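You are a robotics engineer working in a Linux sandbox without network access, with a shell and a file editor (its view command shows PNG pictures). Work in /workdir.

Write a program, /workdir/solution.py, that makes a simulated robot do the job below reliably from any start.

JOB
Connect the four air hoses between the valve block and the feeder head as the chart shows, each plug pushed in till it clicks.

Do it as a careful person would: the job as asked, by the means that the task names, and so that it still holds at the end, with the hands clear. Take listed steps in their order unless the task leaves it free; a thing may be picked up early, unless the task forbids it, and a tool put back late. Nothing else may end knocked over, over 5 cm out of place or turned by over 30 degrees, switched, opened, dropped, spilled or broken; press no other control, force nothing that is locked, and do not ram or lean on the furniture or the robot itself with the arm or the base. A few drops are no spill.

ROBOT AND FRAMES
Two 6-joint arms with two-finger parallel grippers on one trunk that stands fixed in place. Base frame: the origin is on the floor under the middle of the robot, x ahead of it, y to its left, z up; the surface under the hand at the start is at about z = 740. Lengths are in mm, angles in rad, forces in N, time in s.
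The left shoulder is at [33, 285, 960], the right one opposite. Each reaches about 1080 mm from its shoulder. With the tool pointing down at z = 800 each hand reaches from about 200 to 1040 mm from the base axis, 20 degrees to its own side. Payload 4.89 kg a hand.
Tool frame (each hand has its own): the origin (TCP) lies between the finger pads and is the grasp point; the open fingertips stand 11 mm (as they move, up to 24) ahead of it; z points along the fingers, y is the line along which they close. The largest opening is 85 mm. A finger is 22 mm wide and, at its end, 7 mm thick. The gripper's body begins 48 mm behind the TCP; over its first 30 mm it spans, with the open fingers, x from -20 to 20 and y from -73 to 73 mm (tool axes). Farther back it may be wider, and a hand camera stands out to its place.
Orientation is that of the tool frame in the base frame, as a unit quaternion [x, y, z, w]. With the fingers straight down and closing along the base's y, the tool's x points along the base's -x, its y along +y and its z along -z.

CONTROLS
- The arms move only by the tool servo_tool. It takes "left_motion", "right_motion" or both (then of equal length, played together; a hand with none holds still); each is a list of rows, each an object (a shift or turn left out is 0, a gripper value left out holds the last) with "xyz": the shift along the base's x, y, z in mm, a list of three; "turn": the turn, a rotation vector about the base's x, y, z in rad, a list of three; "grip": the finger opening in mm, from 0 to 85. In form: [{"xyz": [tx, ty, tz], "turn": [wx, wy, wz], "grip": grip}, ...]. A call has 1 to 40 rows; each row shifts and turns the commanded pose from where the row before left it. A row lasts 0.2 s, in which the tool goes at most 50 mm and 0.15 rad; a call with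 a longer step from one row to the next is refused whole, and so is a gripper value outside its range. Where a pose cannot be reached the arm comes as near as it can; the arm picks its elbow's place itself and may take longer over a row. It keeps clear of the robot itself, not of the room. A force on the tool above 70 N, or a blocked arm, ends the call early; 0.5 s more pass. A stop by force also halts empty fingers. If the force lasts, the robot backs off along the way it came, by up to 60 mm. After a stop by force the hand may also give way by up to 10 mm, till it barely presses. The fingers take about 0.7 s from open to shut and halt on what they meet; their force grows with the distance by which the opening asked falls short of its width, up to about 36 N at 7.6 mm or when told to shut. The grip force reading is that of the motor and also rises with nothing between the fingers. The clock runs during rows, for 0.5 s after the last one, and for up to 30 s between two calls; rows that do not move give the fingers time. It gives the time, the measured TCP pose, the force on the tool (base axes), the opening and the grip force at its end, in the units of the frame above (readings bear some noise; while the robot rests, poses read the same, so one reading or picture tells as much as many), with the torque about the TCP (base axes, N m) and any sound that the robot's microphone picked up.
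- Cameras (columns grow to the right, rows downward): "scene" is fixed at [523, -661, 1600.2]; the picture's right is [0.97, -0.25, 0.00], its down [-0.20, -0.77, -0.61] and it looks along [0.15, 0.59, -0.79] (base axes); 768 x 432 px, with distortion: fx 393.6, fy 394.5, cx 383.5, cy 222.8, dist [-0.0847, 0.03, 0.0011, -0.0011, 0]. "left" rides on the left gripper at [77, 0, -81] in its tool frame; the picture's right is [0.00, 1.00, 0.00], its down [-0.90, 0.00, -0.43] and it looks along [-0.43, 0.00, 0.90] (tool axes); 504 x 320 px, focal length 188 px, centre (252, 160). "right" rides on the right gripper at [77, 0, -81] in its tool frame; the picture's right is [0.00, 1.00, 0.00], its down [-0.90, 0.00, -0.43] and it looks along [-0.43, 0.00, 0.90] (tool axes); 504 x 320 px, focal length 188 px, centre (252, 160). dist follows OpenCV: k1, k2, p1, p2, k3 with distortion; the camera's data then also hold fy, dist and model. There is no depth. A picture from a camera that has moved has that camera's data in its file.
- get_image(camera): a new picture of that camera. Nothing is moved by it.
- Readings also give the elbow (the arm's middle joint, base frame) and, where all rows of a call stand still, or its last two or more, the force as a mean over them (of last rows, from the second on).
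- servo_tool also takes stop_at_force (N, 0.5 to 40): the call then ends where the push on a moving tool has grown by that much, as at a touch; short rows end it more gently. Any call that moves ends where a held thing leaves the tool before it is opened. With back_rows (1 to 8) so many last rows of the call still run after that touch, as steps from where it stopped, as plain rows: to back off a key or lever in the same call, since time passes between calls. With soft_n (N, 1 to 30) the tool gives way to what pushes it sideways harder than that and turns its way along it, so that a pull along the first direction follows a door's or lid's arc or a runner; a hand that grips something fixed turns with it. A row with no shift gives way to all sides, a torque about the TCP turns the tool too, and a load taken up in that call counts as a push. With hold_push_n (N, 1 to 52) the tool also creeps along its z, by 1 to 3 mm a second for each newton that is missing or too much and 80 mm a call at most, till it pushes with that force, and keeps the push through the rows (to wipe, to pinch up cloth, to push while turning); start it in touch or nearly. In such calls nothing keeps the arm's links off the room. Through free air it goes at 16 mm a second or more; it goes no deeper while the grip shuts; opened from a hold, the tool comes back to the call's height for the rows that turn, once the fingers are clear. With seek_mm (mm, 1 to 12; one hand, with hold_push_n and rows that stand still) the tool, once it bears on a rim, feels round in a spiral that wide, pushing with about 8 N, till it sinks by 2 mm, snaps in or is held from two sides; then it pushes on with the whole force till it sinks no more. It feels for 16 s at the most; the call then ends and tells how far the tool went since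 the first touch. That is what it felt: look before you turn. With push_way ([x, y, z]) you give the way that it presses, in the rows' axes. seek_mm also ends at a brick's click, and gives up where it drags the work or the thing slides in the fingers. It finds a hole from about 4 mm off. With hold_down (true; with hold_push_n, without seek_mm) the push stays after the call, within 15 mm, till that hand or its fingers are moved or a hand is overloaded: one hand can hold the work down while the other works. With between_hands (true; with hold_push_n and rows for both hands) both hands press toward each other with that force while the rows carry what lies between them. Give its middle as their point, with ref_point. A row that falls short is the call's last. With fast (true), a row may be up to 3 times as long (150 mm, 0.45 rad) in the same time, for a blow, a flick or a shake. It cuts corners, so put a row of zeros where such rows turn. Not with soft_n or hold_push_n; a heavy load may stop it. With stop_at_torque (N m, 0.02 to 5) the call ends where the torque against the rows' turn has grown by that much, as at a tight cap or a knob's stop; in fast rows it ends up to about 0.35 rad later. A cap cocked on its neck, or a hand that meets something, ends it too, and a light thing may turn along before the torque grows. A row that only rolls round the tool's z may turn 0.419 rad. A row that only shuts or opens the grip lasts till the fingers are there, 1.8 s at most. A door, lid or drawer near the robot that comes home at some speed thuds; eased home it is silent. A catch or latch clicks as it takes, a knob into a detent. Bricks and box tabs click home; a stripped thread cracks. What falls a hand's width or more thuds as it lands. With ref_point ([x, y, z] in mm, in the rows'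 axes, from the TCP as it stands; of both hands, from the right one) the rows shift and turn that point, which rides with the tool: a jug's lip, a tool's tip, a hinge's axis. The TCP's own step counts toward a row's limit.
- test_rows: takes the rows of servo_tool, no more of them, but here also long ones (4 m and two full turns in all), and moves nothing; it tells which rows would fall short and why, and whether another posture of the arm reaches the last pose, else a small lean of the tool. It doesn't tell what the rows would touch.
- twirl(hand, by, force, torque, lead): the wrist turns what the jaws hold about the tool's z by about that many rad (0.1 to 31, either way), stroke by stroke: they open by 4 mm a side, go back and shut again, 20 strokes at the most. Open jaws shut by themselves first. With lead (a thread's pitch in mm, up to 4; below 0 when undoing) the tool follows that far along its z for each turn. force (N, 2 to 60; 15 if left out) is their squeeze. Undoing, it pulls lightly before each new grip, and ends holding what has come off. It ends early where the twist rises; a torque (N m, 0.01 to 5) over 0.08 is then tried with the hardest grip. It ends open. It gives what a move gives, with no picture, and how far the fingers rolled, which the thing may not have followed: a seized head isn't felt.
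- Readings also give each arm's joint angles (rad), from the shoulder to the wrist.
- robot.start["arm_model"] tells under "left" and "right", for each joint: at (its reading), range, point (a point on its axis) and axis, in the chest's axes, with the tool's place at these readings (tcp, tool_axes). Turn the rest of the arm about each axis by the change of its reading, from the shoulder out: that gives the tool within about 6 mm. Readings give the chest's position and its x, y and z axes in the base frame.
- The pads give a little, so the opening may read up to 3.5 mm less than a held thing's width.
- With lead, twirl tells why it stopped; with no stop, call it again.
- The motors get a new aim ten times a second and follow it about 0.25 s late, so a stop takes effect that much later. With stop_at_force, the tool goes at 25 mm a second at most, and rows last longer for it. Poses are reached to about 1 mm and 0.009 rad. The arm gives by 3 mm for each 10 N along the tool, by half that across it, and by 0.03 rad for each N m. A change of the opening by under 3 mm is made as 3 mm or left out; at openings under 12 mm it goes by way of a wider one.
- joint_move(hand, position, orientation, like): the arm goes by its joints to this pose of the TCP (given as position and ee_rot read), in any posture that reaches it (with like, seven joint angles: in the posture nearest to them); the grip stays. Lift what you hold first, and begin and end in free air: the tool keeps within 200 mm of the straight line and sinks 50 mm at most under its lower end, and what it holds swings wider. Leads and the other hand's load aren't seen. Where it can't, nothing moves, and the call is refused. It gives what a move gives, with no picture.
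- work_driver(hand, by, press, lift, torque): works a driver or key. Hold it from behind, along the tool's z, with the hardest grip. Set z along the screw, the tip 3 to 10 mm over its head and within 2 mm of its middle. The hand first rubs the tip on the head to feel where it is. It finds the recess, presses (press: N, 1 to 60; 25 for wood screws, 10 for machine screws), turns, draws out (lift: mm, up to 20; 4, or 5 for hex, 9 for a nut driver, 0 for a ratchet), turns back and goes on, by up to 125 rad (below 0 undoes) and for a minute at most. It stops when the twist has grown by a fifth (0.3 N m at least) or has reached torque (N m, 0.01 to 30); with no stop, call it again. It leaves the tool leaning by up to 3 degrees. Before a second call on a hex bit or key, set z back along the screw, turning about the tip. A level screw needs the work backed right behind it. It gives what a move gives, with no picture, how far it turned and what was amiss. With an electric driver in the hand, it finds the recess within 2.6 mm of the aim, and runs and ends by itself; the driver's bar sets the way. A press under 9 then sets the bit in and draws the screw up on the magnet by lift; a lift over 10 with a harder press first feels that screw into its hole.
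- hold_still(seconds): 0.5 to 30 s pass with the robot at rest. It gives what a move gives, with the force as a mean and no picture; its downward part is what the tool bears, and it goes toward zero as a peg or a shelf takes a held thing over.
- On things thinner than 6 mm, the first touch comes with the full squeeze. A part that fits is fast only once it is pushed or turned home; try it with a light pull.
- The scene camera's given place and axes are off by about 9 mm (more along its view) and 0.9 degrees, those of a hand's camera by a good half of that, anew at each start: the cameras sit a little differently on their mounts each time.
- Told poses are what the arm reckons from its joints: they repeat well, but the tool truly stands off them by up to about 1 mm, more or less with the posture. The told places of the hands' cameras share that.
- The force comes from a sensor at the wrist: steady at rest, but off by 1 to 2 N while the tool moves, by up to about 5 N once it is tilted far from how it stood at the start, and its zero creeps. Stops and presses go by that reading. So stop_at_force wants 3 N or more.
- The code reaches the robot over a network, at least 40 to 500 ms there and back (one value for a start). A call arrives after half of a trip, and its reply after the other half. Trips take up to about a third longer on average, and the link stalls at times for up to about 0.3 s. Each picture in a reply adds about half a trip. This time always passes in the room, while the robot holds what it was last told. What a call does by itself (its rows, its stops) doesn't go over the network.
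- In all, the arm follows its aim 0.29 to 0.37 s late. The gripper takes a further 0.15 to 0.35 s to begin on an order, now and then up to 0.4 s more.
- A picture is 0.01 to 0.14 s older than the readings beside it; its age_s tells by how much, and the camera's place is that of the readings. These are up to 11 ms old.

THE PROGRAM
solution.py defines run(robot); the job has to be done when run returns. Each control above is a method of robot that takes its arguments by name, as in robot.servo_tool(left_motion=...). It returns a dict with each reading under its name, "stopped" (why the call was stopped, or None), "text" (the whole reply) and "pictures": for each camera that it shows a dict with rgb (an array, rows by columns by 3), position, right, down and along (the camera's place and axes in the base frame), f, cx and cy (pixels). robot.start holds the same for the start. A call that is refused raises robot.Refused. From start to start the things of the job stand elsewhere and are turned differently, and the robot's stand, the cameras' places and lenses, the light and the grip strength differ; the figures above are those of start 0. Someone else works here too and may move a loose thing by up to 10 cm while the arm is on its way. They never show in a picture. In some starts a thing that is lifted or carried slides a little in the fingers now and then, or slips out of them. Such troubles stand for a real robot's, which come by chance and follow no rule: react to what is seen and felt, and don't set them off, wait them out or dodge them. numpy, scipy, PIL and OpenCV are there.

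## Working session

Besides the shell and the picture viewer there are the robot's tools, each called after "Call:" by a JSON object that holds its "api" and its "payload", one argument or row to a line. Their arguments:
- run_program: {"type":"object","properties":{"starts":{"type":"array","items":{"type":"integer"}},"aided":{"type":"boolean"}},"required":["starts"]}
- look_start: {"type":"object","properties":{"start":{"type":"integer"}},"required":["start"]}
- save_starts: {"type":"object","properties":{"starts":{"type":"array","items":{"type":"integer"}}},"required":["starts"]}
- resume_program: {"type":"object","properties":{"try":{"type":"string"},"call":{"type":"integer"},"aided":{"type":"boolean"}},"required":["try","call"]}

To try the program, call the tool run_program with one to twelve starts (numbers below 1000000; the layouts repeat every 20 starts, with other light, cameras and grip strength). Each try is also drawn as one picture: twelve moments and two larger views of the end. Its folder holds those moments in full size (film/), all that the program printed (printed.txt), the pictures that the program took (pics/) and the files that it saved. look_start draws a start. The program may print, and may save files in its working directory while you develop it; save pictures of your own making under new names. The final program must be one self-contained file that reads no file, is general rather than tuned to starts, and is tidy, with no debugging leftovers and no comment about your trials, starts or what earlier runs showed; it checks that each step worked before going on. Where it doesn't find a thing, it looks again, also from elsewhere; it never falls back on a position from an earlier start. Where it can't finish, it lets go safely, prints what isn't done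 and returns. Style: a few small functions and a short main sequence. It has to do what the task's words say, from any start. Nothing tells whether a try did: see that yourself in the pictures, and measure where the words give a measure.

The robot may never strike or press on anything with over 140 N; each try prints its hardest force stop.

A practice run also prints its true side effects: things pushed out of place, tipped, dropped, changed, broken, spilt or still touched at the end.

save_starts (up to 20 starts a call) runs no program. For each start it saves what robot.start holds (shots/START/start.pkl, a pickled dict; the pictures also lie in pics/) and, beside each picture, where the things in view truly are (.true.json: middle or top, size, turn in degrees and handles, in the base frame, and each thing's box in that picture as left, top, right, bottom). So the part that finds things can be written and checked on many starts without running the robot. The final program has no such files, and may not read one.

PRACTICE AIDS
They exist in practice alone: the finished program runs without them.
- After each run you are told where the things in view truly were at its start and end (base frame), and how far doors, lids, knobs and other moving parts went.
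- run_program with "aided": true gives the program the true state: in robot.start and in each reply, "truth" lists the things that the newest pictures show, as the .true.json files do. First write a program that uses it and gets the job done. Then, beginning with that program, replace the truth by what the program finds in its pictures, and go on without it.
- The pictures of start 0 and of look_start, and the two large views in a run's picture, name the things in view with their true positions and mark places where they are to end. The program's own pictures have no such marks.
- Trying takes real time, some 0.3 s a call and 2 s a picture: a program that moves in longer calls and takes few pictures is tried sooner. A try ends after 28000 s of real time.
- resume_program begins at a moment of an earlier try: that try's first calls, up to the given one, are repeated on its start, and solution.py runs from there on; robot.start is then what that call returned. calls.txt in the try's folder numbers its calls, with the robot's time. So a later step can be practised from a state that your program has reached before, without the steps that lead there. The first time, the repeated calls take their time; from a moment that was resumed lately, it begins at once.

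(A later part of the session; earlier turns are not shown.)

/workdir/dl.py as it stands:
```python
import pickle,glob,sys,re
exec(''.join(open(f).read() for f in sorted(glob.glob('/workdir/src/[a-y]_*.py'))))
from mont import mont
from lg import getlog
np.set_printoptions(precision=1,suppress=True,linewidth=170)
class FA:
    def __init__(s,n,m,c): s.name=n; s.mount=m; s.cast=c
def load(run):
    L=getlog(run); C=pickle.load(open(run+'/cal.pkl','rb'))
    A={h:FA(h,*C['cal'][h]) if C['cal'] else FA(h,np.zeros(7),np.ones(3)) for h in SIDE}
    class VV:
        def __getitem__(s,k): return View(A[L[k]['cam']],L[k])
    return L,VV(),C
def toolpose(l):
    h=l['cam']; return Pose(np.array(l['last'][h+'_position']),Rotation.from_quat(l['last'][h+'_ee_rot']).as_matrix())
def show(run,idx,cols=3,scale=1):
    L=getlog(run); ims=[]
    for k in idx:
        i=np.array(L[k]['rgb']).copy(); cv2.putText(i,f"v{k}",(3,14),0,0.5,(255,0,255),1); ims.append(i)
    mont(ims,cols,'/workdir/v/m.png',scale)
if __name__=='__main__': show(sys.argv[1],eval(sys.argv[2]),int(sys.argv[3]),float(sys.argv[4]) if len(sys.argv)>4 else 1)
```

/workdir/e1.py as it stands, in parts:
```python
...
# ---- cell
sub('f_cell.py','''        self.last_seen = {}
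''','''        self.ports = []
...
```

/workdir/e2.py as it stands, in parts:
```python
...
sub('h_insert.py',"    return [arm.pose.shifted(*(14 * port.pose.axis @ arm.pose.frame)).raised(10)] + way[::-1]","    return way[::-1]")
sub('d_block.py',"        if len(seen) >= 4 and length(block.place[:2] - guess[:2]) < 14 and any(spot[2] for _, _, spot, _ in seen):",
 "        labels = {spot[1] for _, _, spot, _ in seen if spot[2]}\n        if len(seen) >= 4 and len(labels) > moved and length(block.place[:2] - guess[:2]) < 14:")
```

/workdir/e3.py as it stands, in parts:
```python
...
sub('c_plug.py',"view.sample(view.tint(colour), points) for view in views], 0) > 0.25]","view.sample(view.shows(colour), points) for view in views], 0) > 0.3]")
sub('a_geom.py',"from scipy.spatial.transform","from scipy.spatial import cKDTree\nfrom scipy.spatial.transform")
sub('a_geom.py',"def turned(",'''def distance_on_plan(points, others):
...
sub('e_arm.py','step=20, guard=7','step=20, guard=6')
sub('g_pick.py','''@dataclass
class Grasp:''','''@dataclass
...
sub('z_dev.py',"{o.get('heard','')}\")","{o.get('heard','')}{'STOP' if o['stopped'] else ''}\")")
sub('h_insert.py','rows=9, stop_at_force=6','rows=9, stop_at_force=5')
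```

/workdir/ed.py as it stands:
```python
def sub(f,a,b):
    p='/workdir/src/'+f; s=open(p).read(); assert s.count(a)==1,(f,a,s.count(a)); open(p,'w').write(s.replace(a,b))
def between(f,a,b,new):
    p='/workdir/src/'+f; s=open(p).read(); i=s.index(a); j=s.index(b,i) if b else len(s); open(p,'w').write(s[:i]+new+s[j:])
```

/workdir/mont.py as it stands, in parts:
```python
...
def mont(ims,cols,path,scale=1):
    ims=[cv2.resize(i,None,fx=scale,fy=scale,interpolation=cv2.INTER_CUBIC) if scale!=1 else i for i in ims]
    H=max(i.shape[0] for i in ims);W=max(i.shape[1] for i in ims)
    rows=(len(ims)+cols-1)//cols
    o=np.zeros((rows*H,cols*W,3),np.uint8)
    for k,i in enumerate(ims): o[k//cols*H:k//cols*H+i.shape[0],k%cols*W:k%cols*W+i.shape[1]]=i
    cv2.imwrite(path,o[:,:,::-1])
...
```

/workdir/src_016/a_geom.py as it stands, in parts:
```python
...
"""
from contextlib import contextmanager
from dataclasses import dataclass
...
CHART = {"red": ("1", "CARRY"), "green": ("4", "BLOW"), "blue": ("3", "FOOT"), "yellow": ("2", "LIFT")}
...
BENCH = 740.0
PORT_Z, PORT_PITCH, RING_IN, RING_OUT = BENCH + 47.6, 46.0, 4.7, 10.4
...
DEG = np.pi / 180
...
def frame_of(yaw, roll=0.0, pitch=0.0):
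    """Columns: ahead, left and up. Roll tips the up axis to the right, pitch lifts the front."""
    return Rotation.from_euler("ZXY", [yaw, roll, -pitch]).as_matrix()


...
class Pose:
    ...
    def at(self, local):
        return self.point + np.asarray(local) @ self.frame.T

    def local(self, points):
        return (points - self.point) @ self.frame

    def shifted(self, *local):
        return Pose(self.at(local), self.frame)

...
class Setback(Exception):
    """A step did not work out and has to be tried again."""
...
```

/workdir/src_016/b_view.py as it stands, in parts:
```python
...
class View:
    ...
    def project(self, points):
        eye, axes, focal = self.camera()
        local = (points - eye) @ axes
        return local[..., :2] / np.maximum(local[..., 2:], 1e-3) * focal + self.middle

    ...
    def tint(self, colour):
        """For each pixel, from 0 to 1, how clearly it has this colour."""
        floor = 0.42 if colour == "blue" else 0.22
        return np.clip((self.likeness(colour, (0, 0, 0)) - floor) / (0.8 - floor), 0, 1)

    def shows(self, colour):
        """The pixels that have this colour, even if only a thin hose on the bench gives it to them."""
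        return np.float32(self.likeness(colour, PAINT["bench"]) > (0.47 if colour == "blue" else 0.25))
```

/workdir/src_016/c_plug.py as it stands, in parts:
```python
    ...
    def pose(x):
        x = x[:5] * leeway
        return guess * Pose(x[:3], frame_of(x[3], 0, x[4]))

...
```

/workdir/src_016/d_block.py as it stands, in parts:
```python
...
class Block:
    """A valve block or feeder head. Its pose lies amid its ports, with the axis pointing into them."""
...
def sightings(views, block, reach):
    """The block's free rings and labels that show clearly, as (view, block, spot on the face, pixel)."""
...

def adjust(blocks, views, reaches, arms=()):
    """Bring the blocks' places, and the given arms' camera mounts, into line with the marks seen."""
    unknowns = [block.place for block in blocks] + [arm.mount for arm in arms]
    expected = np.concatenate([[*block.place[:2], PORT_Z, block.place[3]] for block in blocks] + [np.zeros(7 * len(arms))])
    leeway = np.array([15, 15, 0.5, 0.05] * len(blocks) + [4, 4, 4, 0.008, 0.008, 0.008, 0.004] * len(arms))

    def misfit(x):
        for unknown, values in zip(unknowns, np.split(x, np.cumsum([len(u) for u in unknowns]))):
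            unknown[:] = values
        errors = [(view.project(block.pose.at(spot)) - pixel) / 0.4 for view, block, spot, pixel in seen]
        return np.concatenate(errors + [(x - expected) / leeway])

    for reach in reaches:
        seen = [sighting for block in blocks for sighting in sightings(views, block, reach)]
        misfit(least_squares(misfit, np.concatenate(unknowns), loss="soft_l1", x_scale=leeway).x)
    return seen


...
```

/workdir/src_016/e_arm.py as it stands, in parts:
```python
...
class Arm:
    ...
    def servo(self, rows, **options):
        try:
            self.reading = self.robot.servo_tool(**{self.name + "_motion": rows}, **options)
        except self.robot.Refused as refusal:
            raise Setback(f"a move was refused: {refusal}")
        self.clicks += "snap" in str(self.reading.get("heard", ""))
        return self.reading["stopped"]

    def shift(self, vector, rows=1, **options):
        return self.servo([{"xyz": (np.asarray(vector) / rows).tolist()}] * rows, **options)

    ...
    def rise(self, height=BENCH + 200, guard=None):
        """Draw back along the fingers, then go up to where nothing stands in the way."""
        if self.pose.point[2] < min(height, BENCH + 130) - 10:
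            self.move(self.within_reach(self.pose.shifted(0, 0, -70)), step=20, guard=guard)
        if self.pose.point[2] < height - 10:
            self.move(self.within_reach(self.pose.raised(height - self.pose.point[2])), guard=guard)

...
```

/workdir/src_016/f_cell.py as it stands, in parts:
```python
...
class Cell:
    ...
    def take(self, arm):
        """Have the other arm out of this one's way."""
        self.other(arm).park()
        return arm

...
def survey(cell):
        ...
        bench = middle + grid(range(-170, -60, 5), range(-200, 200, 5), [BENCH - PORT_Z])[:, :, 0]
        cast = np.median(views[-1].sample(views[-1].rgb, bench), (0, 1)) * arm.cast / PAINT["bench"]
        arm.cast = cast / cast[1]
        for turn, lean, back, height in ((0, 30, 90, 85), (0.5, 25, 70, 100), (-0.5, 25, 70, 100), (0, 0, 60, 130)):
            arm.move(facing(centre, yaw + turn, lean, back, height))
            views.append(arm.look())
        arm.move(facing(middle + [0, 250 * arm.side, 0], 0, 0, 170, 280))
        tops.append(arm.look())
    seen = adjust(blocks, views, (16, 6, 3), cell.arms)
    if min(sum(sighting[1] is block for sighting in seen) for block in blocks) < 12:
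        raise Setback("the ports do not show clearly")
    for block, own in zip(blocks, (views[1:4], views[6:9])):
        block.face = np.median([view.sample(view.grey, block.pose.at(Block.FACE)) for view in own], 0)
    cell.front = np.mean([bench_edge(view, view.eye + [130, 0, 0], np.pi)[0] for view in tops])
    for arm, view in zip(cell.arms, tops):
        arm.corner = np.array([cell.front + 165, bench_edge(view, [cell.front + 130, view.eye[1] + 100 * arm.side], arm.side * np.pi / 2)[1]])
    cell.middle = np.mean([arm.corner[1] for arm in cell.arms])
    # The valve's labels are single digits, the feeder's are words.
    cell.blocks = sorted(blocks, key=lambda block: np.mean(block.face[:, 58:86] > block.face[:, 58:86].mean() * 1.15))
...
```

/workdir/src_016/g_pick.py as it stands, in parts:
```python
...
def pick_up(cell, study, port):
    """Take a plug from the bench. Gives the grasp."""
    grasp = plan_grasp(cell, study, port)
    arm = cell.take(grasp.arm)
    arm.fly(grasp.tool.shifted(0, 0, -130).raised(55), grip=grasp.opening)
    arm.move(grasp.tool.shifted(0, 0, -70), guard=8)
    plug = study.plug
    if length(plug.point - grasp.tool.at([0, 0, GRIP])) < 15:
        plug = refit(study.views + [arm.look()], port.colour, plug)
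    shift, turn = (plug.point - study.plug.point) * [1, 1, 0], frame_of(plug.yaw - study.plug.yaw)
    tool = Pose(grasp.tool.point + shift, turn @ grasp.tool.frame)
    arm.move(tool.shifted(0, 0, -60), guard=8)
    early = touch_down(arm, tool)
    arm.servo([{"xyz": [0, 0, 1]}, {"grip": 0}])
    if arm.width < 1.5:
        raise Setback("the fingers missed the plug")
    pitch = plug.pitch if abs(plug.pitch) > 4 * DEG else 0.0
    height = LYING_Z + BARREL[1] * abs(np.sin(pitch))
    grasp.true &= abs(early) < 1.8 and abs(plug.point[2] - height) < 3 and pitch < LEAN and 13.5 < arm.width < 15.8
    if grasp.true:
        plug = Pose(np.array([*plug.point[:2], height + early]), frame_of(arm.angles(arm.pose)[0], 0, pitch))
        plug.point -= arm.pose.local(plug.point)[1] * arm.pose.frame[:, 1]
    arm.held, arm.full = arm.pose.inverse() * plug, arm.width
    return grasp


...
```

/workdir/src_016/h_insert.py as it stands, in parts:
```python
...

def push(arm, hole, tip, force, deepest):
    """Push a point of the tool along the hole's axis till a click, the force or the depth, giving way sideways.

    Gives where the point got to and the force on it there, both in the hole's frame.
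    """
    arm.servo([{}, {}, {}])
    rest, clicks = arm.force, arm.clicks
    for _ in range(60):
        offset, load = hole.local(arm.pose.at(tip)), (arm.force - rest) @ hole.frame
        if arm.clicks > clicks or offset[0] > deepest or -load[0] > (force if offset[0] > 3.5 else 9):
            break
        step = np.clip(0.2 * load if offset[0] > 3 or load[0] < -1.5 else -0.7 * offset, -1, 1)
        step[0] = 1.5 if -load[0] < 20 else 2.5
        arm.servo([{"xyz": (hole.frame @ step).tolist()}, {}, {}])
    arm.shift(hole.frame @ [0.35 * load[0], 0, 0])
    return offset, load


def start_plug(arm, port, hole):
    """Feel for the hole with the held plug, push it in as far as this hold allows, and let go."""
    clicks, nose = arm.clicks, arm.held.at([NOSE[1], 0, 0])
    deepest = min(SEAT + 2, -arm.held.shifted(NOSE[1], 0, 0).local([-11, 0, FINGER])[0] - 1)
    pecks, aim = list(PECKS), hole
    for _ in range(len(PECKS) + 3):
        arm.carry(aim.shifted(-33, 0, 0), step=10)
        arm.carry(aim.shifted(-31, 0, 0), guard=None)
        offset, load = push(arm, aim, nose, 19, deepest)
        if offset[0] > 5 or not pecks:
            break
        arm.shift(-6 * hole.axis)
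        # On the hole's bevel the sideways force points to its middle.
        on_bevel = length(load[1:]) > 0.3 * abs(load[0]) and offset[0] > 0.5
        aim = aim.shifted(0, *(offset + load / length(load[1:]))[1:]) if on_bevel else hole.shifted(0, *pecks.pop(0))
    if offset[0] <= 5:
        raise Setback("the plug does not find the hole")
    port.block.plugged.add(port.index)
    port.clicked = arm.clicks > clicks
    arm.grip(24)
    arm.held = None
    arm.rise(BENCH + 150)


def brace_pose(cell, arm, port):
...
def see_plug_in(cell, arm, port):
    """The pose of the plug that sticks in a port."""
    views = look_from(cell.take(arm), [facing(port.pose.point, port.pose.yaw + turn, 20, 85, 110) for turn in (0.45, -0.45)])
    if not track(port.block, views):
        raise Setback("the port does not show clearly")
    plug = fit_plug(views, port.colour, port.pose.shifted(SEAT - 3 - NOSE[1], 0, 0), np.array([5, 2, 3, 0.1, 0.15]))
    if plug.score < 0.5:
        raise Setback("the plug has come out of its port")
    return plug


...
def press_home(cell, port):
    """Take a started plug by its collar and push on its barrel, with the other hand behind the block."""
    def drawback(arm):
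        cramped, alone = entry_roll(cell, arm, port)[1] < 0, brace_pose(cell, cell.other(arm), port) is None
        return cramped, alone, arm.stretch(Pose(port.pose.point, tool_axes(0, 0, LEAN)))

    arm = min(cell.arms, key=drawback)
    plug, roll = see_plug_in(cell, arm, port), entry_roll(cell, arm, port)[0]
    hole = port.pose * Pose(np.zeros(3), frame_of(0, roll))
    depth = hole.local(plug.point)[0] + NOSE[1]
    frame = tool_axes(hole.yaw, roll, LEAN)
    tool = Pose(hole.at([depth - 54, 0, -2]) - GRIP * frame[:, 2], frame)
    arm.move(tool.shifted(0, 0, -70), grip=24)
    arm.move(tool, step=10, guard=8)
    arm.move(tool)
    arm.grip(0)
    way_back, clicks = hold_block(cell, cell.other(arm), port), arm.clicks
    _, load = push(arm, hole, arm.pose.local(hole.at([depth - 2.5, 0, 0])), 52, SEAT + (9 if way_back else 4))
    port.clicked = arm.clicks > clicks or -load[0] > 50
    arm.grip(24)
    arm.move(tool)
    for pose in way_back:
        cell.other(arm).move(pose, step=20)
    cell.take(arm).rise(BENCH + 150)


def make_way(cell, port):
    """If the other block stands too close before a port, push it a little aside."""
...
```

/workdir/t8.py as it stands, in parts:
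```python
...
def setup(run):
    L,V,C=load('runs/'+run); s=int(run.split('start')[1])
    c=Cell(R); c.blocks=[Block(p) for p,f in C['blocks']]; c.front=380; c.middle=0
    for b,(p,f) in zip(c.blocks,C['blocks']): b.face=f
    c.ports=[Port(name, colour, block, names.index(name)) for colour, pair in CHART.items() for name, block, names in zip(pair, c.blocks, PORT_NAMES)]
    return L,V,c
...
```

```bash
cd /workdir && cat > t15.py <<'E'
from t8 import *
import re,glob
def inhand(run):
    L,V,c=setup(run); T=open('runs/'+run+'/trace.txt').read(); out=[]
    for m in re.finditer(r'take_aim \w+ (\w+)@.*\n.*\n.*fit \[v(\d+)\] P\(([-\d.]+),([-\d.]+),([-\d.]+) y([-\d.]+) p([-\d.]+) .*moved\[([-\d.]+),(?:.*err\[([-\d.]+).* dy([-\d.]+))?',T):
        x,y,z,yaw,p,mv=map(float,m.groups()[2:8]); fit=Pose(np.array([x,y,z]),frame_of(yaw*DEG,0,p*DEG))
        err=(float(m[9])+(5 if abs(float(m[10]))>90 else 0)) if m[9] else mv
        out.append((m[1],V[int(m[2])],fit.shifted(-mv,0,0),fit.shifted(-err,0,0),int(m[2])))
    return out
if __name__=='__main__':
  ims=[]
  for run,k in (('016_start116',86),('016_start119',33),('016_start114',35),('016_start103',58),('017_start201',97),('016_start107',19)):
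    col,v,g,tr,_=[x for x in inhand(run) if x[4]==k][0]
    u,w=v.project(tr.point).astype(int); sl=np.s_[w-42:w+33,u-25:u+25]
    hid=cv2.dilate(sum(v.shows(name) for name in CHART if name != col), np.ones((5, 5))) > 0
    a=cv2.resize(np.array(v.picture['rgb'])[sl],None,fx=5,fy=5,interpolation=cv2.INTER_CUBIC)
    b=cv2.resize(np.uint8(np.dstack([v.tint(col),v.tint('brass'),hid*.6])[sl]*255),None,fx=5,fy=5,interpolation=0)
    for s,r in ((-22,5.1),(-13,7.4),(13,7.4),(27,3.25)):
        ring=tr.at([[s,r*np.cos(t),r*np.sin(t)] for t in np.linspace(0,np.pi,9)]); q=(v.project(ring)-[u-25,w-42]+.5)*5
        for im in (a,b): cv2.polylines(im,[q.astype(np.int32)],False,(255,255,255),1)
    ims.append(np.vstack([a,b]))
  mont(ims,6,'v/m.png',1)
E
python3 t15.py
```

```text
(no output)
```

View /workdir/v/m.png

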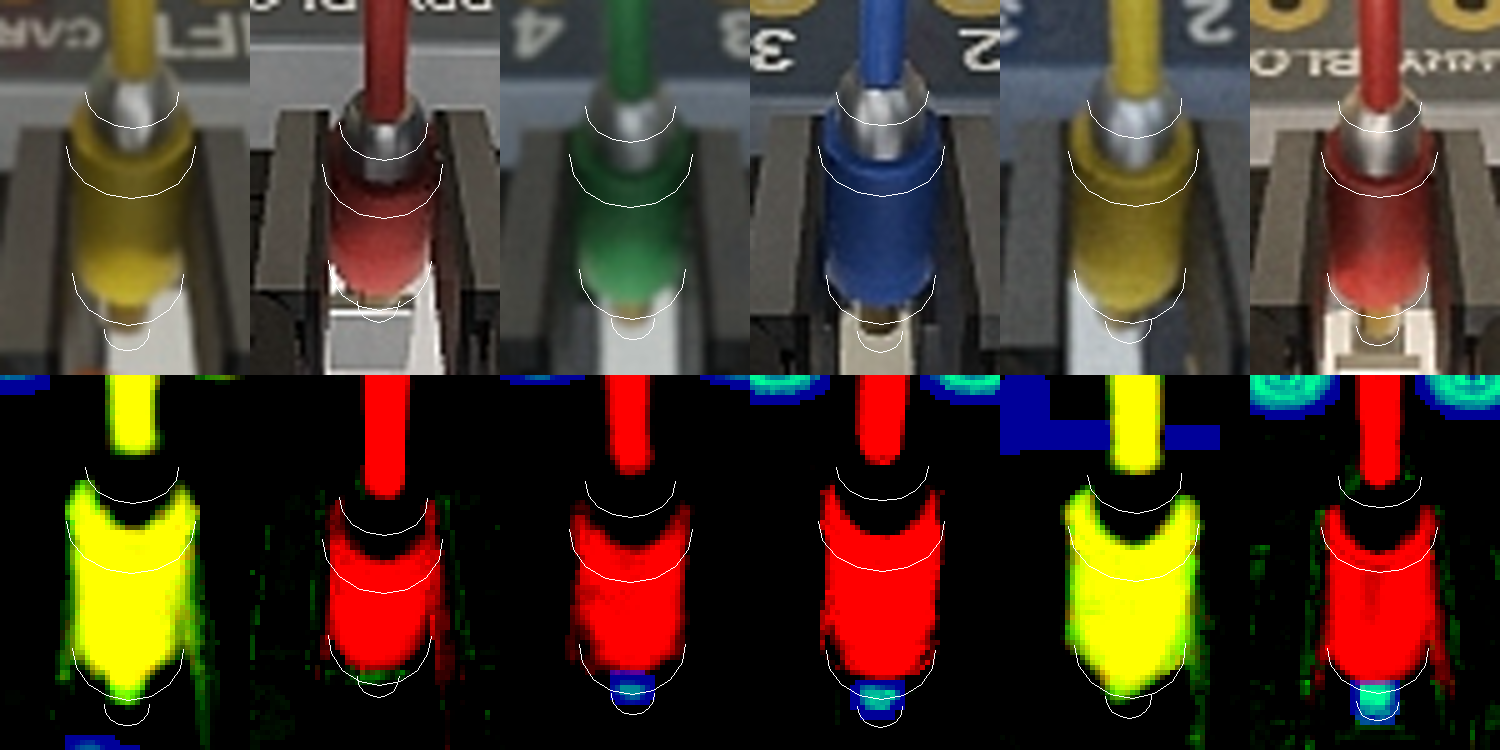

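```bash
cd /workdir && python3 - <<'E'
from ed import sub,between
between('h_insert.py','def push(','def start_plug(','''def push(arm, hole, tip, force, deepest):
    """Push a point of the tool along the hole's axis till a click, the force or the depth, giving way sideways.

    Gives where the point got to and the force on it there, both in the hole's frame.
    """
    arm.servo([{}, {}, {}])
    rest, clicks, mouth = arm.force, arm.clicks, 0.0
    for _ in range(60):
        offset, load = hole.local(arm.pose.at(tip)), (arm.force - rest) @ hole.frame
        if load[0] < -3:  # after an early touch the depth counts from there
            mouth = min(mouth, offset[0])
        depth = offset[0] - mouth
        if arm.clicks > clicks or offset[0] > deepest or -load[0] > np.interp(depth, [1.5, 4], [9, force]):
            break
        step = np.clip(0.2 * load if depth > 3 or load[0] < -1.5 else -0.7 * offset, -1, 1)
        step[0] = 1.5 if -load[0] < 20 else 2.5
        arm.servo([{"xyz": (hole.frame @ step).tolist()}, {}, {}])
    arm.shift(hole.frame @ [0.35 * load[0], 0, 0])
    return np.array([depth, *offset[1:]]), load


''')
sub('h_insert.py','''    if offset[0] <= 5:
        raise Setback("the plug does not find the hole")
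    port.block.plugged.add(port.index)
    port.clicked = arm.clicks > clicks
''','''    port.clicked = arm.clicks > clicks
    if not port.clicked and (offset[0] <= 5 or load[0] > -3):
        arm.shift(-(offset[0] + 15) * hole.axis, rows=3)
        raise Setback("the plug does not find the hole")
    port.block.plugged.add(port.index)
''')
sub('h_insert.py','''    if plug.score < 0.5:
        raise Setback("the plug has come out''','''    if plug.score < 0.62:
        raise Setback("the plug has come out''')
sub('h_insert.py','''    cell.take(arm).rise(BENCH + 150)
''','''    cell.take(arm).rise(BENCH + 150)
    if not port.clicked:
        raise Setback("the plug has not clicked")
''')
sub('g_pick.py','abs(early) < 1.8','abs(early) < 2.6')
sub('d_block.py','def adjust(','''def settle(block, views):
    """A row of rings also fits one port further on. Give the block the place at which most rings show."""
    rows = [Block([*block.pose.at([0, step * PORT_PITCH, 0]), block.pose.yaw]) for step in (0, 1, -1)]
    return max(rows, key=lambda row: len(sightings(views, row, 16)))


def adjust(''')
sub('f_cell.py','''    seen = adjust(blocks, views, (16, 6, 3), cell.arms)
    if min(sum(sighting[1] is block for sighting in seen) for block in blocks) < 12:
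''','''    blocks = [settle(block, views) for block in blocks]
    seen = Counter((block, spot[1]) for _, block, spot, _ in adjust(blocks, views, (16, 6, 3), cell.arms))
    if min(seen[ring] for ring in product(blocks, Block.ACROSS)) < 2:
''')
sub('a_geom.py','from contextlib','from collections import Counter\nfrom contextlib')
E
python3 tr.py runs/017_start209 151 530 | grep -E "plan|pick_up ->|free_spot|PRINT|fit \[v[0-9]+ v[0-9]+ v[0-9]+\]" | cut -c1-110 | sed -E 's/ moved.*//; s/pick_up -> G\(.*\] /  -> /; s/ +/ /g'; python3 sh2.py "017_start209:31,33,46,54,68,84" 3
```

```text
162 fit [v33 v34 v35] P(464.4,65.0,746.7 y112.4 p-2.4 s0.78)
162 plan G(left [110.0, 0.0, -0.0] o24.0 False w85.1) at [-40.0, 1.0, -4.0] dyaw -2 hose8
169 -> o24.0 False w3.9)
170 free_spot -> P(448.2,41.1,756.4 y112.4 p-2.4 s0.00)
187 fit [v38 v39 v40] P(446.0,42.9,747.1 y116.5 p-0.5 s0.76)
187 plan G(left [117.0, 0.0, 15.0] o24.0 True w26.0) at [-3.0, 0.0, 0.0] dyaw -0 hose8
196 -> o24.0 True w14.8)
232 fit [v46 v47 v48] P(591.8,101.9,747.2 y39.1 p3.6 s0.80)
232 plan G(left [35.0, 0.0, -0.0] o24.0 False w85.1) at [-40.0, 1.0, -0.0] dyaw -4 hose5
239 -> o24.0 False w3.9)
240 free_spot -> P(583.8,77.8,757.1 y39.1 p3.6 s0.00)
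256 fit [v51 v52 v53] P(601.6,65.7,747.3 y23.8 p3.3 s0.79)
256 plan G(right [-3.0, 0.0, -0.0] o24.0 False w84.8) at [-103.0, 29.0, 3.0] dyaw -27 hose5
264 -> o24.0 False w3.9)
265 free_spot -> P(497.7,17.1,757.0 y23.9 p3.3 s0.00)
283 fit [v56 v57 v58] P(600.3,62.7,748.1 y26.6 p2.1 s0.78)
283 plan G(right [4.0, 0.0, -0.0] o24.0 False w26.0) at [-75.0, 14.0, -1.0] dyaw -22 hose7
291 -> o24.0 False w4.5)
292 free_spot -> P(495.9,22.4,757.8 y26.6 p2.1 s0.00)
310 fit [v61 v62 v63] P(604.2,60.7,747.4 y24.6 p2.3 s0.79)
310 plan G(left [-22.0, 0.0, -0.0] o31.5 False w85.1) at [-58.0, 8.0, -0.0] dyaw -46 hose5
317 -> o31.5 False w4.5)
318 free_spot -> P(507.9,-11.0,756.8 y24.7 p2.3 s0.00)
342 fit [v68 v69 v70] P(594.1,21.5,747.5 y-5.2 p4.0 s0.45)
342 plan G(right [-14.0, 0.0, -0.0] o24.0 False w84.8) at [-72.0, 7.0, 2.0] dyaw -8 hose4
349 -> o24.0 False w4.5)
350 free_spot -> P(514.2,-26.5,756.7 y-5.2 p4.0 s0.00)
367 fit [v73 v74 v75] P(593.9,30.9,748.0 y6.1 p2.1 s0.70)
367 !! plan_grasp: there is no room for the fingers at the plug
367 PRINT green hose: there is no room for the fingers at the plug
392 fit [v84 v85 v86] P(594.2,30.6,747.7 y6.3 p2.0 s0.59)
392 !! plan_grasp: there is no room for the fingers at the plug
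392 PRINT green hose: there is no room for the fingers at the plug
416 fit [v95 v96 v97] P(594.3,30.8,747.0 y6.2 p1.6 s0.65)
416 plan G(right [-3.0, 0.0, -0.0] o24.0 False w84.8) at [-61.0, 6.0, -1.0] dyaw -9 hose2
423 -> o24.0 False w4.5)
424 free_spot -> P(506.4,-41.8,756.6 y6.0 p1.6 s0.00)
441 fit [v100 v101 v102] P(593.2,35.5,747.5 y12.0 p1.8 s0.81)
441 !! plan_grasp: there is no room for the fingers at the plug
441 PRINT green hose: there is no room for the fingers at the plug
466 fit [v111 v112 v113] P(593.4,35.6,747.5 y12.1 p2.0 s0.79)
466 !! plan_grasp: there is no room for the fingers at the plug
466 PRINT green hose: there is no room for the fingers at the plug
490 fit [v122 v123 v124] P(593.2,35.8,747.3 y12.2 p2.7 s0.78)
490 plan G(right [-27.0, 0.0, -0.0] o31.5 False w84.8) at [-57.0, 6.0, 0.0] dyaw -39 hose3
497 -> o31.5 False w3.9)
498 free_spot -> P(512.9,-36.5,756.5 y12.2 p2.6 s0.00)
515 fit [v127 v128 v129] P(588.2,13.8,745.2 y-10.2 p0.7 s0.77)
515 !! plan_grasp: there is no room for the fingers at the plug
515 PRINT green hose: there is no room for the fingers at the plug
```

View /workdir/v/m.png

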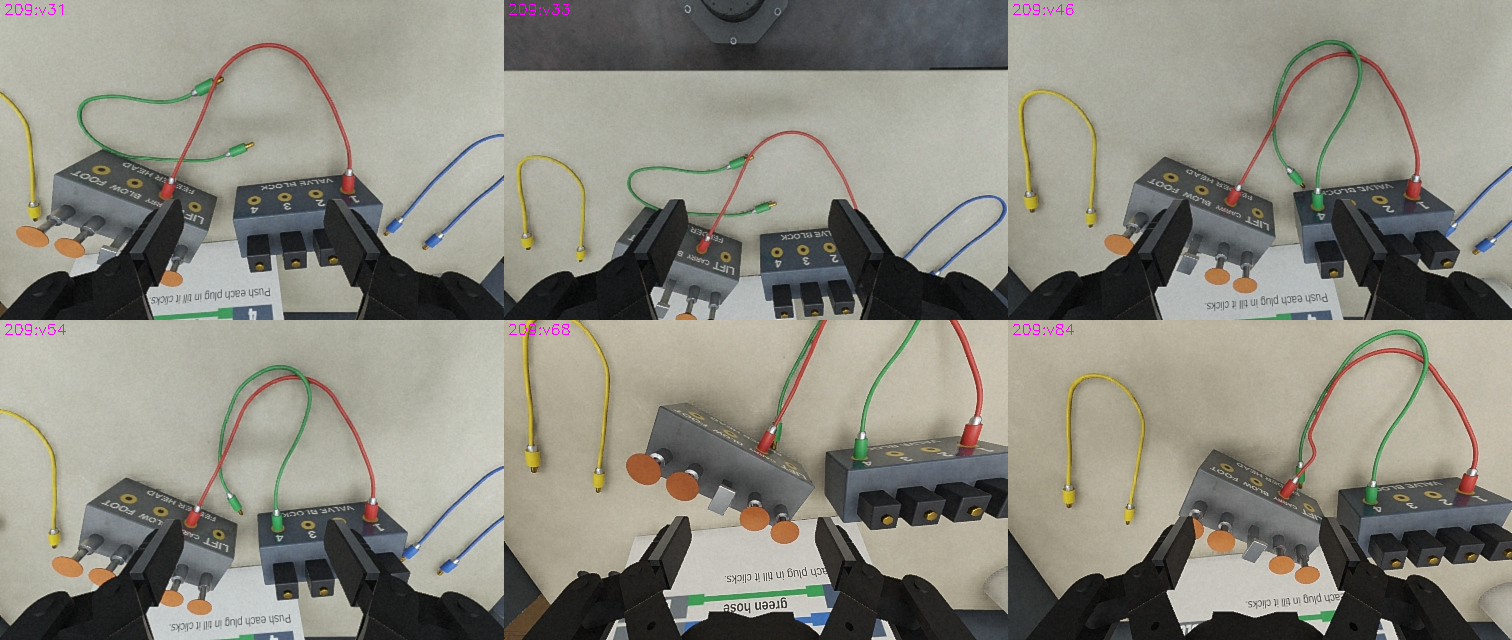

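```bash
cd /workdir && ls && wc -l src/*.py && cat build.sh && cat src/a_geom.py src/b_view.py src/c_plug.py
```

```text
ba1.py
build.sh
caps.py
caps2.py
common.py
devlib.py
dl.py
e1.py
e2.py
e3.py
ed.py
ends.py
exp1.py
exp2.py
exp3.py
exp4.py
exp5.py
exp6.py
exp7.py
exp8.py
gs.py
ih.py
lay.py
lg.py
m1.py
m2.py
m3.py
m4.py
mont.py
ov.sh
p_base.py
p_dev.py
pics
pr.py
rooms.py
runs
sh2.py
shots
sn.py
solution.py
src
src_013
src_016
start0
t1.py
t10.py
t11.py
t12.py
t13.py
t14.py
t15.py
t2.py
t3.py
t4.py
t5.py
t6.py
t7.py
t8.py
t9.py
tr.py
v
  126 src/a_geom.py
   52 src/b_view.py
  118 src/c_plug.py
  142 src/d_block.py
  146 src/e_arm.py
  147 src/f_cell.py
  178 src/g_pick.py
  173 src/h_insert.py
   83 src/i_main.py
   73 src/z_dev.py
 1238 total
#!/bin/sh
cd /workdir
if [ "$1" = final ]; then cat src/[a-y]_*.py > solution.py; else cat src/[a-z]_*.py > solution.py; fi
python3 -c "import solution" && wc -l solution.py
"""Connect the four air hoses between the valve block and the feeder head.

Lengths are in mm, angles in rad, forces in N, all in the robot's base frame.
"""
from collections import Counter
from contextlib import contextmanager
from dataclasses import dataclass
from itertools import count, product

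import cv2
import numpy as np
from scipy.optimize import least_squares
from scipy.spatial import cKDTree
from scipy.spatial.transform import Rotation
from scipy.special import expit

# The chart, and each block's ports from left to right.
CHART = {"red": ("1", "CARRY"), "green": ("4", "BLOW"), "blue": ("3", "FOOT"), "yellow": ("2", "LIFT")}
PORT_NAMES = (("1", "2", "3", "4"), ("LIFT", "CARRY", "BLOW", "FOOT"))

BENCH = 740.0
PORT_Z, PORT_PITCH, RING_IN, RING_OUT = BENCH + 47.6, 46.0, 4.7, 10.4
# A plug's parts: (from, to, radius) along its axis, from the middle of the barrel.
BARREL, COLLAR, NOSE, HOSE_END = (-13, 13, 7.4), (-22, -13, 5.1), (13, 27, 3.25), (-32, -22, 2.5)
LYING_Z = BENCH + BARREL[2]
PAINT = {"red": (180, 62, 58), "green": (70, 155, 90), "blue": (60, 100, 170),
         "yellow": (200, 178, 55), "brass": (165, 130, 62), "bench": (186, 180, 164)}

# The fingertips stand FINGER ahead of the TCP; a barrel is held GRIP ahead of it, with this lean.
FINGER, GRIP, LEAN = 23.3, 19.6, np.radians(15)
SEAT = 14.0  # how deep a nose goes in
PECKS = ((0, 2), (0, -2), (2, 0), (-2, 0), (0, 4), (0, -4), (2.5, 3), (-2.5, 3), (2.5, -3), (-2.5, -3))

SIDE = {"left": 1.0, "right": -1.0}
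UP = np.array([0.0, 0.0, 1.0])
DEG = np.pi / 180


# ---------------------------------------------------------------- geometry

def heading(yaw, pitch=0.0):
    return np.array([np.cos(yaw) * np.cos(pitch), np.sin(yaw) * np.cos(pitch), np.sin(pitch)])


def left_of(yaw):
    return heading(yaw + np.pi / 2)


def bearing(vector):
    return np.arctan2(vector[1], vector[0])


def wrap(angle):
    return (angle + np.pi) % (2 * np.pi) - np.pi


def length(vector):
    return np.linalg.norm(vector, axis=-1)


def distance_on_plan(points, others):
    """Each point's distance from the nearest of the others, seen from above."""
    return cKDTree(np.reshape(others, (-1, 3))[:, :2]).query(points[..., :2])[0]


def turned(rotation_vector):
    return Rotation.from_rotvec(rotation_vector).as_matrix()


def frame_of(yaw, roll=0.0, pitch=0.0):
    """Columns: ahead, left and up. Roll tips the up axis to the right, pitch lifts the front."""
    return Rotation.from_euler("ZXY", [yaw, roll, -pitch]).as_matrix()


def tool_axes(yaw, roll=0.0, lean=0.0):
    """Fingers down and closing across the yaw; lean takes the wrist back, roll to the right."""
    return frame_of(yaw, roll, lean) * [-1, 1, -1]


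def grid(*spans):
    """All combinations of the spans' values, with the coordinates in the last dimension."""
    return np.stack(np.meshgrid(*spans, indexing="ij"), -1)


@dataclass
class Pose:
    point: np.ndarray
    frame: np.ndarray
    score: float = 0.0

    axis = property(lambda self: self.frame[:, 0])
    yaw = property(lambda self: bearing(self.axis))
    pitch = property(lambda self: np.arcsin(self.axis[2]))

    def at(self, local):
        return self.point + np.asarray(local) @ self.frame.T

    def local(self, points):
        return (points - self.point) @ self.frame

    def shifted(self, *local):
        return Pose(self.at(local), self.frame)

    def raised(self, height):
        return Pose(self.point + height * UP, self.frame)

    def inverse(self):
        return Pose(-self.point @ self.frame, self.frame.T)

    def __mul__(self, other):
        return Pose(self.at(other.point), self.frame @ other.frame)


class Setback(Exception):
    """A step did not work out and has to be tried again."""


@contextmanager
def excused():
    """Report a setback and go on."""
    try:
        yield
    except Setback as setback:
        print(setback)


# ---------------------------------------------------------------- pictures

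class View:
    """A hand camera's picture, read with what its arm has learnt of the camera's mount and colour cast."""

    def __init__(self, arm, picture):
        self.arm, self.picture = arm, picture
        self.middle = np.array([picture["cx"], picture["cy"]]) - 0.5
        self.rgb = (picture["rgb"] / arm.cast).astype(np.float32)
        self.grey = self.rgb.mean(2)
        self.yellowness = np.clip(np.minimum(self.rgb[..., 0], 1.25 * self.rgb[..., 1]) - self.rgb[..., 2], 0, None)

    def camera(self):
        axes, mount = np.column_stack([self.picture[key] for key in ("right", "down", "along")]), self.arm.mount
        return self.picture["position"] + axes @ mount[:3], axes @ turned(mount[3:6]), self.picture["f"] * (1 + mount[6])

    eye = property(lambda self: self.camera()[0])

    def project(self, points):
        eye, axes, focal = self.camera()
        local = (points - eye) @ axes
        return local[..., :2] / np.maximum(local[..., 2:], 1e-3) * focal + self.middle

    def rays(self):
        _, axes, focal = self.camera()
        pixels = grid(*map(np.arange, self.grey.shape))[..., ::-1]
        rays = np.insert((pixels - self.middle) / focal, 2, 1.0, axis=-1) @ axes.T
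        return rays / length(rays)[..., None]

    def sample(self, image, points):
        """The image's values at a two-dimensional array of points."""
        pixels = np.clip(self.project(points), -1e4, 1e4).astype(np.float32)
        return cv2.remap(image, pixels[..., 0], pixels[..., 1], cv2.INTER_LINEAR)

    def likeness(self, colour, base):
        """For each pixel, how far its colour has gone from a base colour to this one, whatever its shade."""
        def chroma(rgb):
            return (rgb @ np.array([1, -0.5 + 0.866j, -0.5 - 0.866j])) / (np.max(rgb, -1) + 20)

        ratio = (chroma(self.rgb) - chroma(np.array(base))) / (chroma(np.array(PAINT[colour])) - chroma(np.array(base)))
        return np.float32(ratio.real - 1.3 * abs(ratio.imag))

    def tint(self, colour):
        """For each pixel, from 0 to 1, how clearly it has this colour."""
        floor = 0.42 if colour == "blue" else 0.22
        return np.clip((self.likeness(colour, (0, 0, 0)) - floor) / (0.8 - floor), 0, 1)

    def shows(self, colour):
        """The pixels that have this colour, even if only a thin hose on the bench gives it to them."""
        return np.float32(self.likeness(colour, PAINT["bench"]) > (0.47 if colour == "blue" else 0.25))


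# ---------------------------------------------------------------- seeing plugs

def plug_likeness(view, tint, brass, centres, yaw):
    """How well a barrel with a nose before it and a hose behind it fits at each of the centres."""
    axis = heading(yaw)
    across = np.cross(centres - view.eye, axis)
    across /= length(across)[:, None]

    def probe(image, along, sideways):
        s, t = grid(along, sideways).reshape(-1, 2).T
        return view.sample(image, centres[:, None] + s[:, None] * axis + t[:, None] * across[:, None])

    barrel = probe(tint, (-9, -3, 3, 9), (-4.5, 0, 4.5)).mean(1)
    around = (probe(tint, (-9, 0, 9), (-12, 12)).mean(1) + probe(tint, (-24, 24), (-7, 7)).mean(1)) / 2
    hose = probe(tint, (-32, -38), (-3, 0, 3)).reshape(-1, 2, 3).max(2).mean(1)
    ends = hose + probe(brass, (20, 24), (0,)).mean(1) - probe(tint, (37, 43), (0,)).mean(1)
    return barrel * (0.6 + 0.2 * ends) - 0.7 * around


def lying_plugs(views, colour):
    """Rough poses, best first, of the plugs of this colour that all the views show at the bench's height."""
    maps = [(view, view.tint(colour), view.tint("brass")) for view in views]
    spots = grid(np.arange(-350, 350, 2.0), np.arange(-400, 400, 2.0), [0])[:, :, 0] + [*views[0].eye[:2], LYING_Z]
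    solid = np.min([cv2.blur(view.sample(tint, spots), (5, 5)) for view, tint, _ in maps], 0)
    centres = spots[solid > 0.55][:20000]
    if not len(centres):
        return []
    yaws = np.arange(-180, 180, 10) * DEG
    scores = np.array([np.mean([plug_likeness(*m, centres, yaw) for m in maps], 0) for yaw in yaws])
    best, plugs = scores.max(0), []
    while best.max() > 0.42:
        k = best.argmax()
        plugs.append(Pose(centres[k], frame_of(yaws[scores[:, k].argmax()]), best[k]))
        best[(length(centres - centres[k]) < 20) | (length(centres - plugs[-1].at([20, 0, 0])) < 12)] = 0
    return plugs


def coverage(eye, rays, plug, part, blur, swell=0.0):
    """How much of each ray's pixel a cylindrical part of the plug covers."""
    start, end, radius = part
    offset = eye - plug.point
    cos = rays @ plug.axis
    sin = np.sqrt(1 - cos ** 2) + 1e-6
    side = rays @ np.cross(plug.axis, offset) / sin
    along = (offset @ plug.axis - cos * (rays @ offset)) / sin ** 2
    chord = np.sqrt(np.maximum(radius ** 2 - side ** 2, 0))
    beyond = (abs(along - (start + end) / 2) - (end - start) / 2) * sin - chord * abs(cos)
    return expit((radius - abs(side)) / blur + swell) * expit(swell - beyond / blur)


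def fit_plug(views, colour, guess, leeway):
    """Fit the plug's outline to the views; the score tells how much of the barrel shows its colour.

    The leeway says how far the guess may be off along, across and up, and in yaw and pitch.
    """
    yellow = float(colour == "yellow")
    looks = {HOSE_END: (1, 0.7 * yellow), COLLAR: (0, 0), BARREL: (1, 0.7 * yellow), NOSE: (0.6 * yellow, 0.8)}
    samples = []
    for view in views:
        rays = view.rays()
        hidden = cv2.dilate(sum(view.shows(name) for name in CHART if name != colour), np.ones((5, 5))) > 0
        near = (coverage(view.eye, rays, guess, (-29, 31, 13), 1.0) > 0.5) & ~hidden
        near |= coverage(view.eye, rays, guess, (14, 31, 7), 1.0) > 0.5
        seen = np.column_stack([view.tint(name)[near] for name in (colour, "brass")])
        samples.append((view.eye, rays[near], seen, 0.4 * length(guess.point - view.eye) / view.camera()[2]))

    def pose(x):
        x = x[:5] * leeway
        return guess * Pose(x[:3], frame_of(x[3], 0, x[4]))

    def draw(x, eye, rays, blur, paint):
        drawn = 0
        for part in sorted(looks, reverse=bool(guess.local(eye)[0] < 0)):
            cover = coverage(eye, rays, pose(x), part, blur, -x[5] if part == COLLAR else x[5])
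            drawn = drawn + cover[:, None] * (np.array(paint(part)) - drawn)
        return drawn

    def misfit(x):
        return np.concatenate([(draw(x, eye, rays, blur, looks.get) - seen).ravel()
                               for eye, rays, seen, blur in samples] + [0.6 * x])

    def score(eye, rays, seen, blur):
        barrel, doubt = draw(fitted, eye, rays, blur, lambda part: [part == BARREL])[:, 0], 12 / blur ** 2
        return (barrel @ seen[:, 0] + 0.55 * doubt) / (barrel.sum() + doubt)

    fitted = least_squares(misfit, np.zeros(6), loss="soft_l1", f_scale=0.5, max_nfev=30).x
    plug = pose(fitted)
    plug.score = min(score(*sample) for sample in samples)
    return plug


def strand(views, colour, around):
    """The points near a place at which all the views show this colour."""
    span = np.arange(-130, 130, 2.5)
    points = grid(span, span, np.arange(2.5, 60, 2.5)).reshape(len(span), -1, 3) + [*around[:2], BENCH]
    return points[np.min([view.sample(view.shows(colour), points) for view in views], 0) > 0.3]


def beside(views, points, spine, reach):
    """Those of the points that no view shows within a reach of a line of other points."""
    for view in views:
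        pixels = cKDTree(view.project(spine)).query(view.project(points))[0]
        points = points[pixels * length(spine[0] - view.eye) / view.camera()[2] > reach]
    return points


def hose_behind(plug, points):
    """Poses along a plug's hose, as far back as its points can be followed, also past where it is hidden."""
    poses = [plug.shifted(-24, 0, 0)]
    for _ in range(8):
        for step, reach in ((14, 8), (27, 10), (40, 12)):
            near = points[length((points - poses[-1].at([-step, 0, 0])) * [1, 1, 0.6]) < reach]
            if len(near):
                poses.append(Pose(near.mean(0), frame_of(bearing(poses[-1].point - near.mean(0)))))
                break
    return poses[1:]
```

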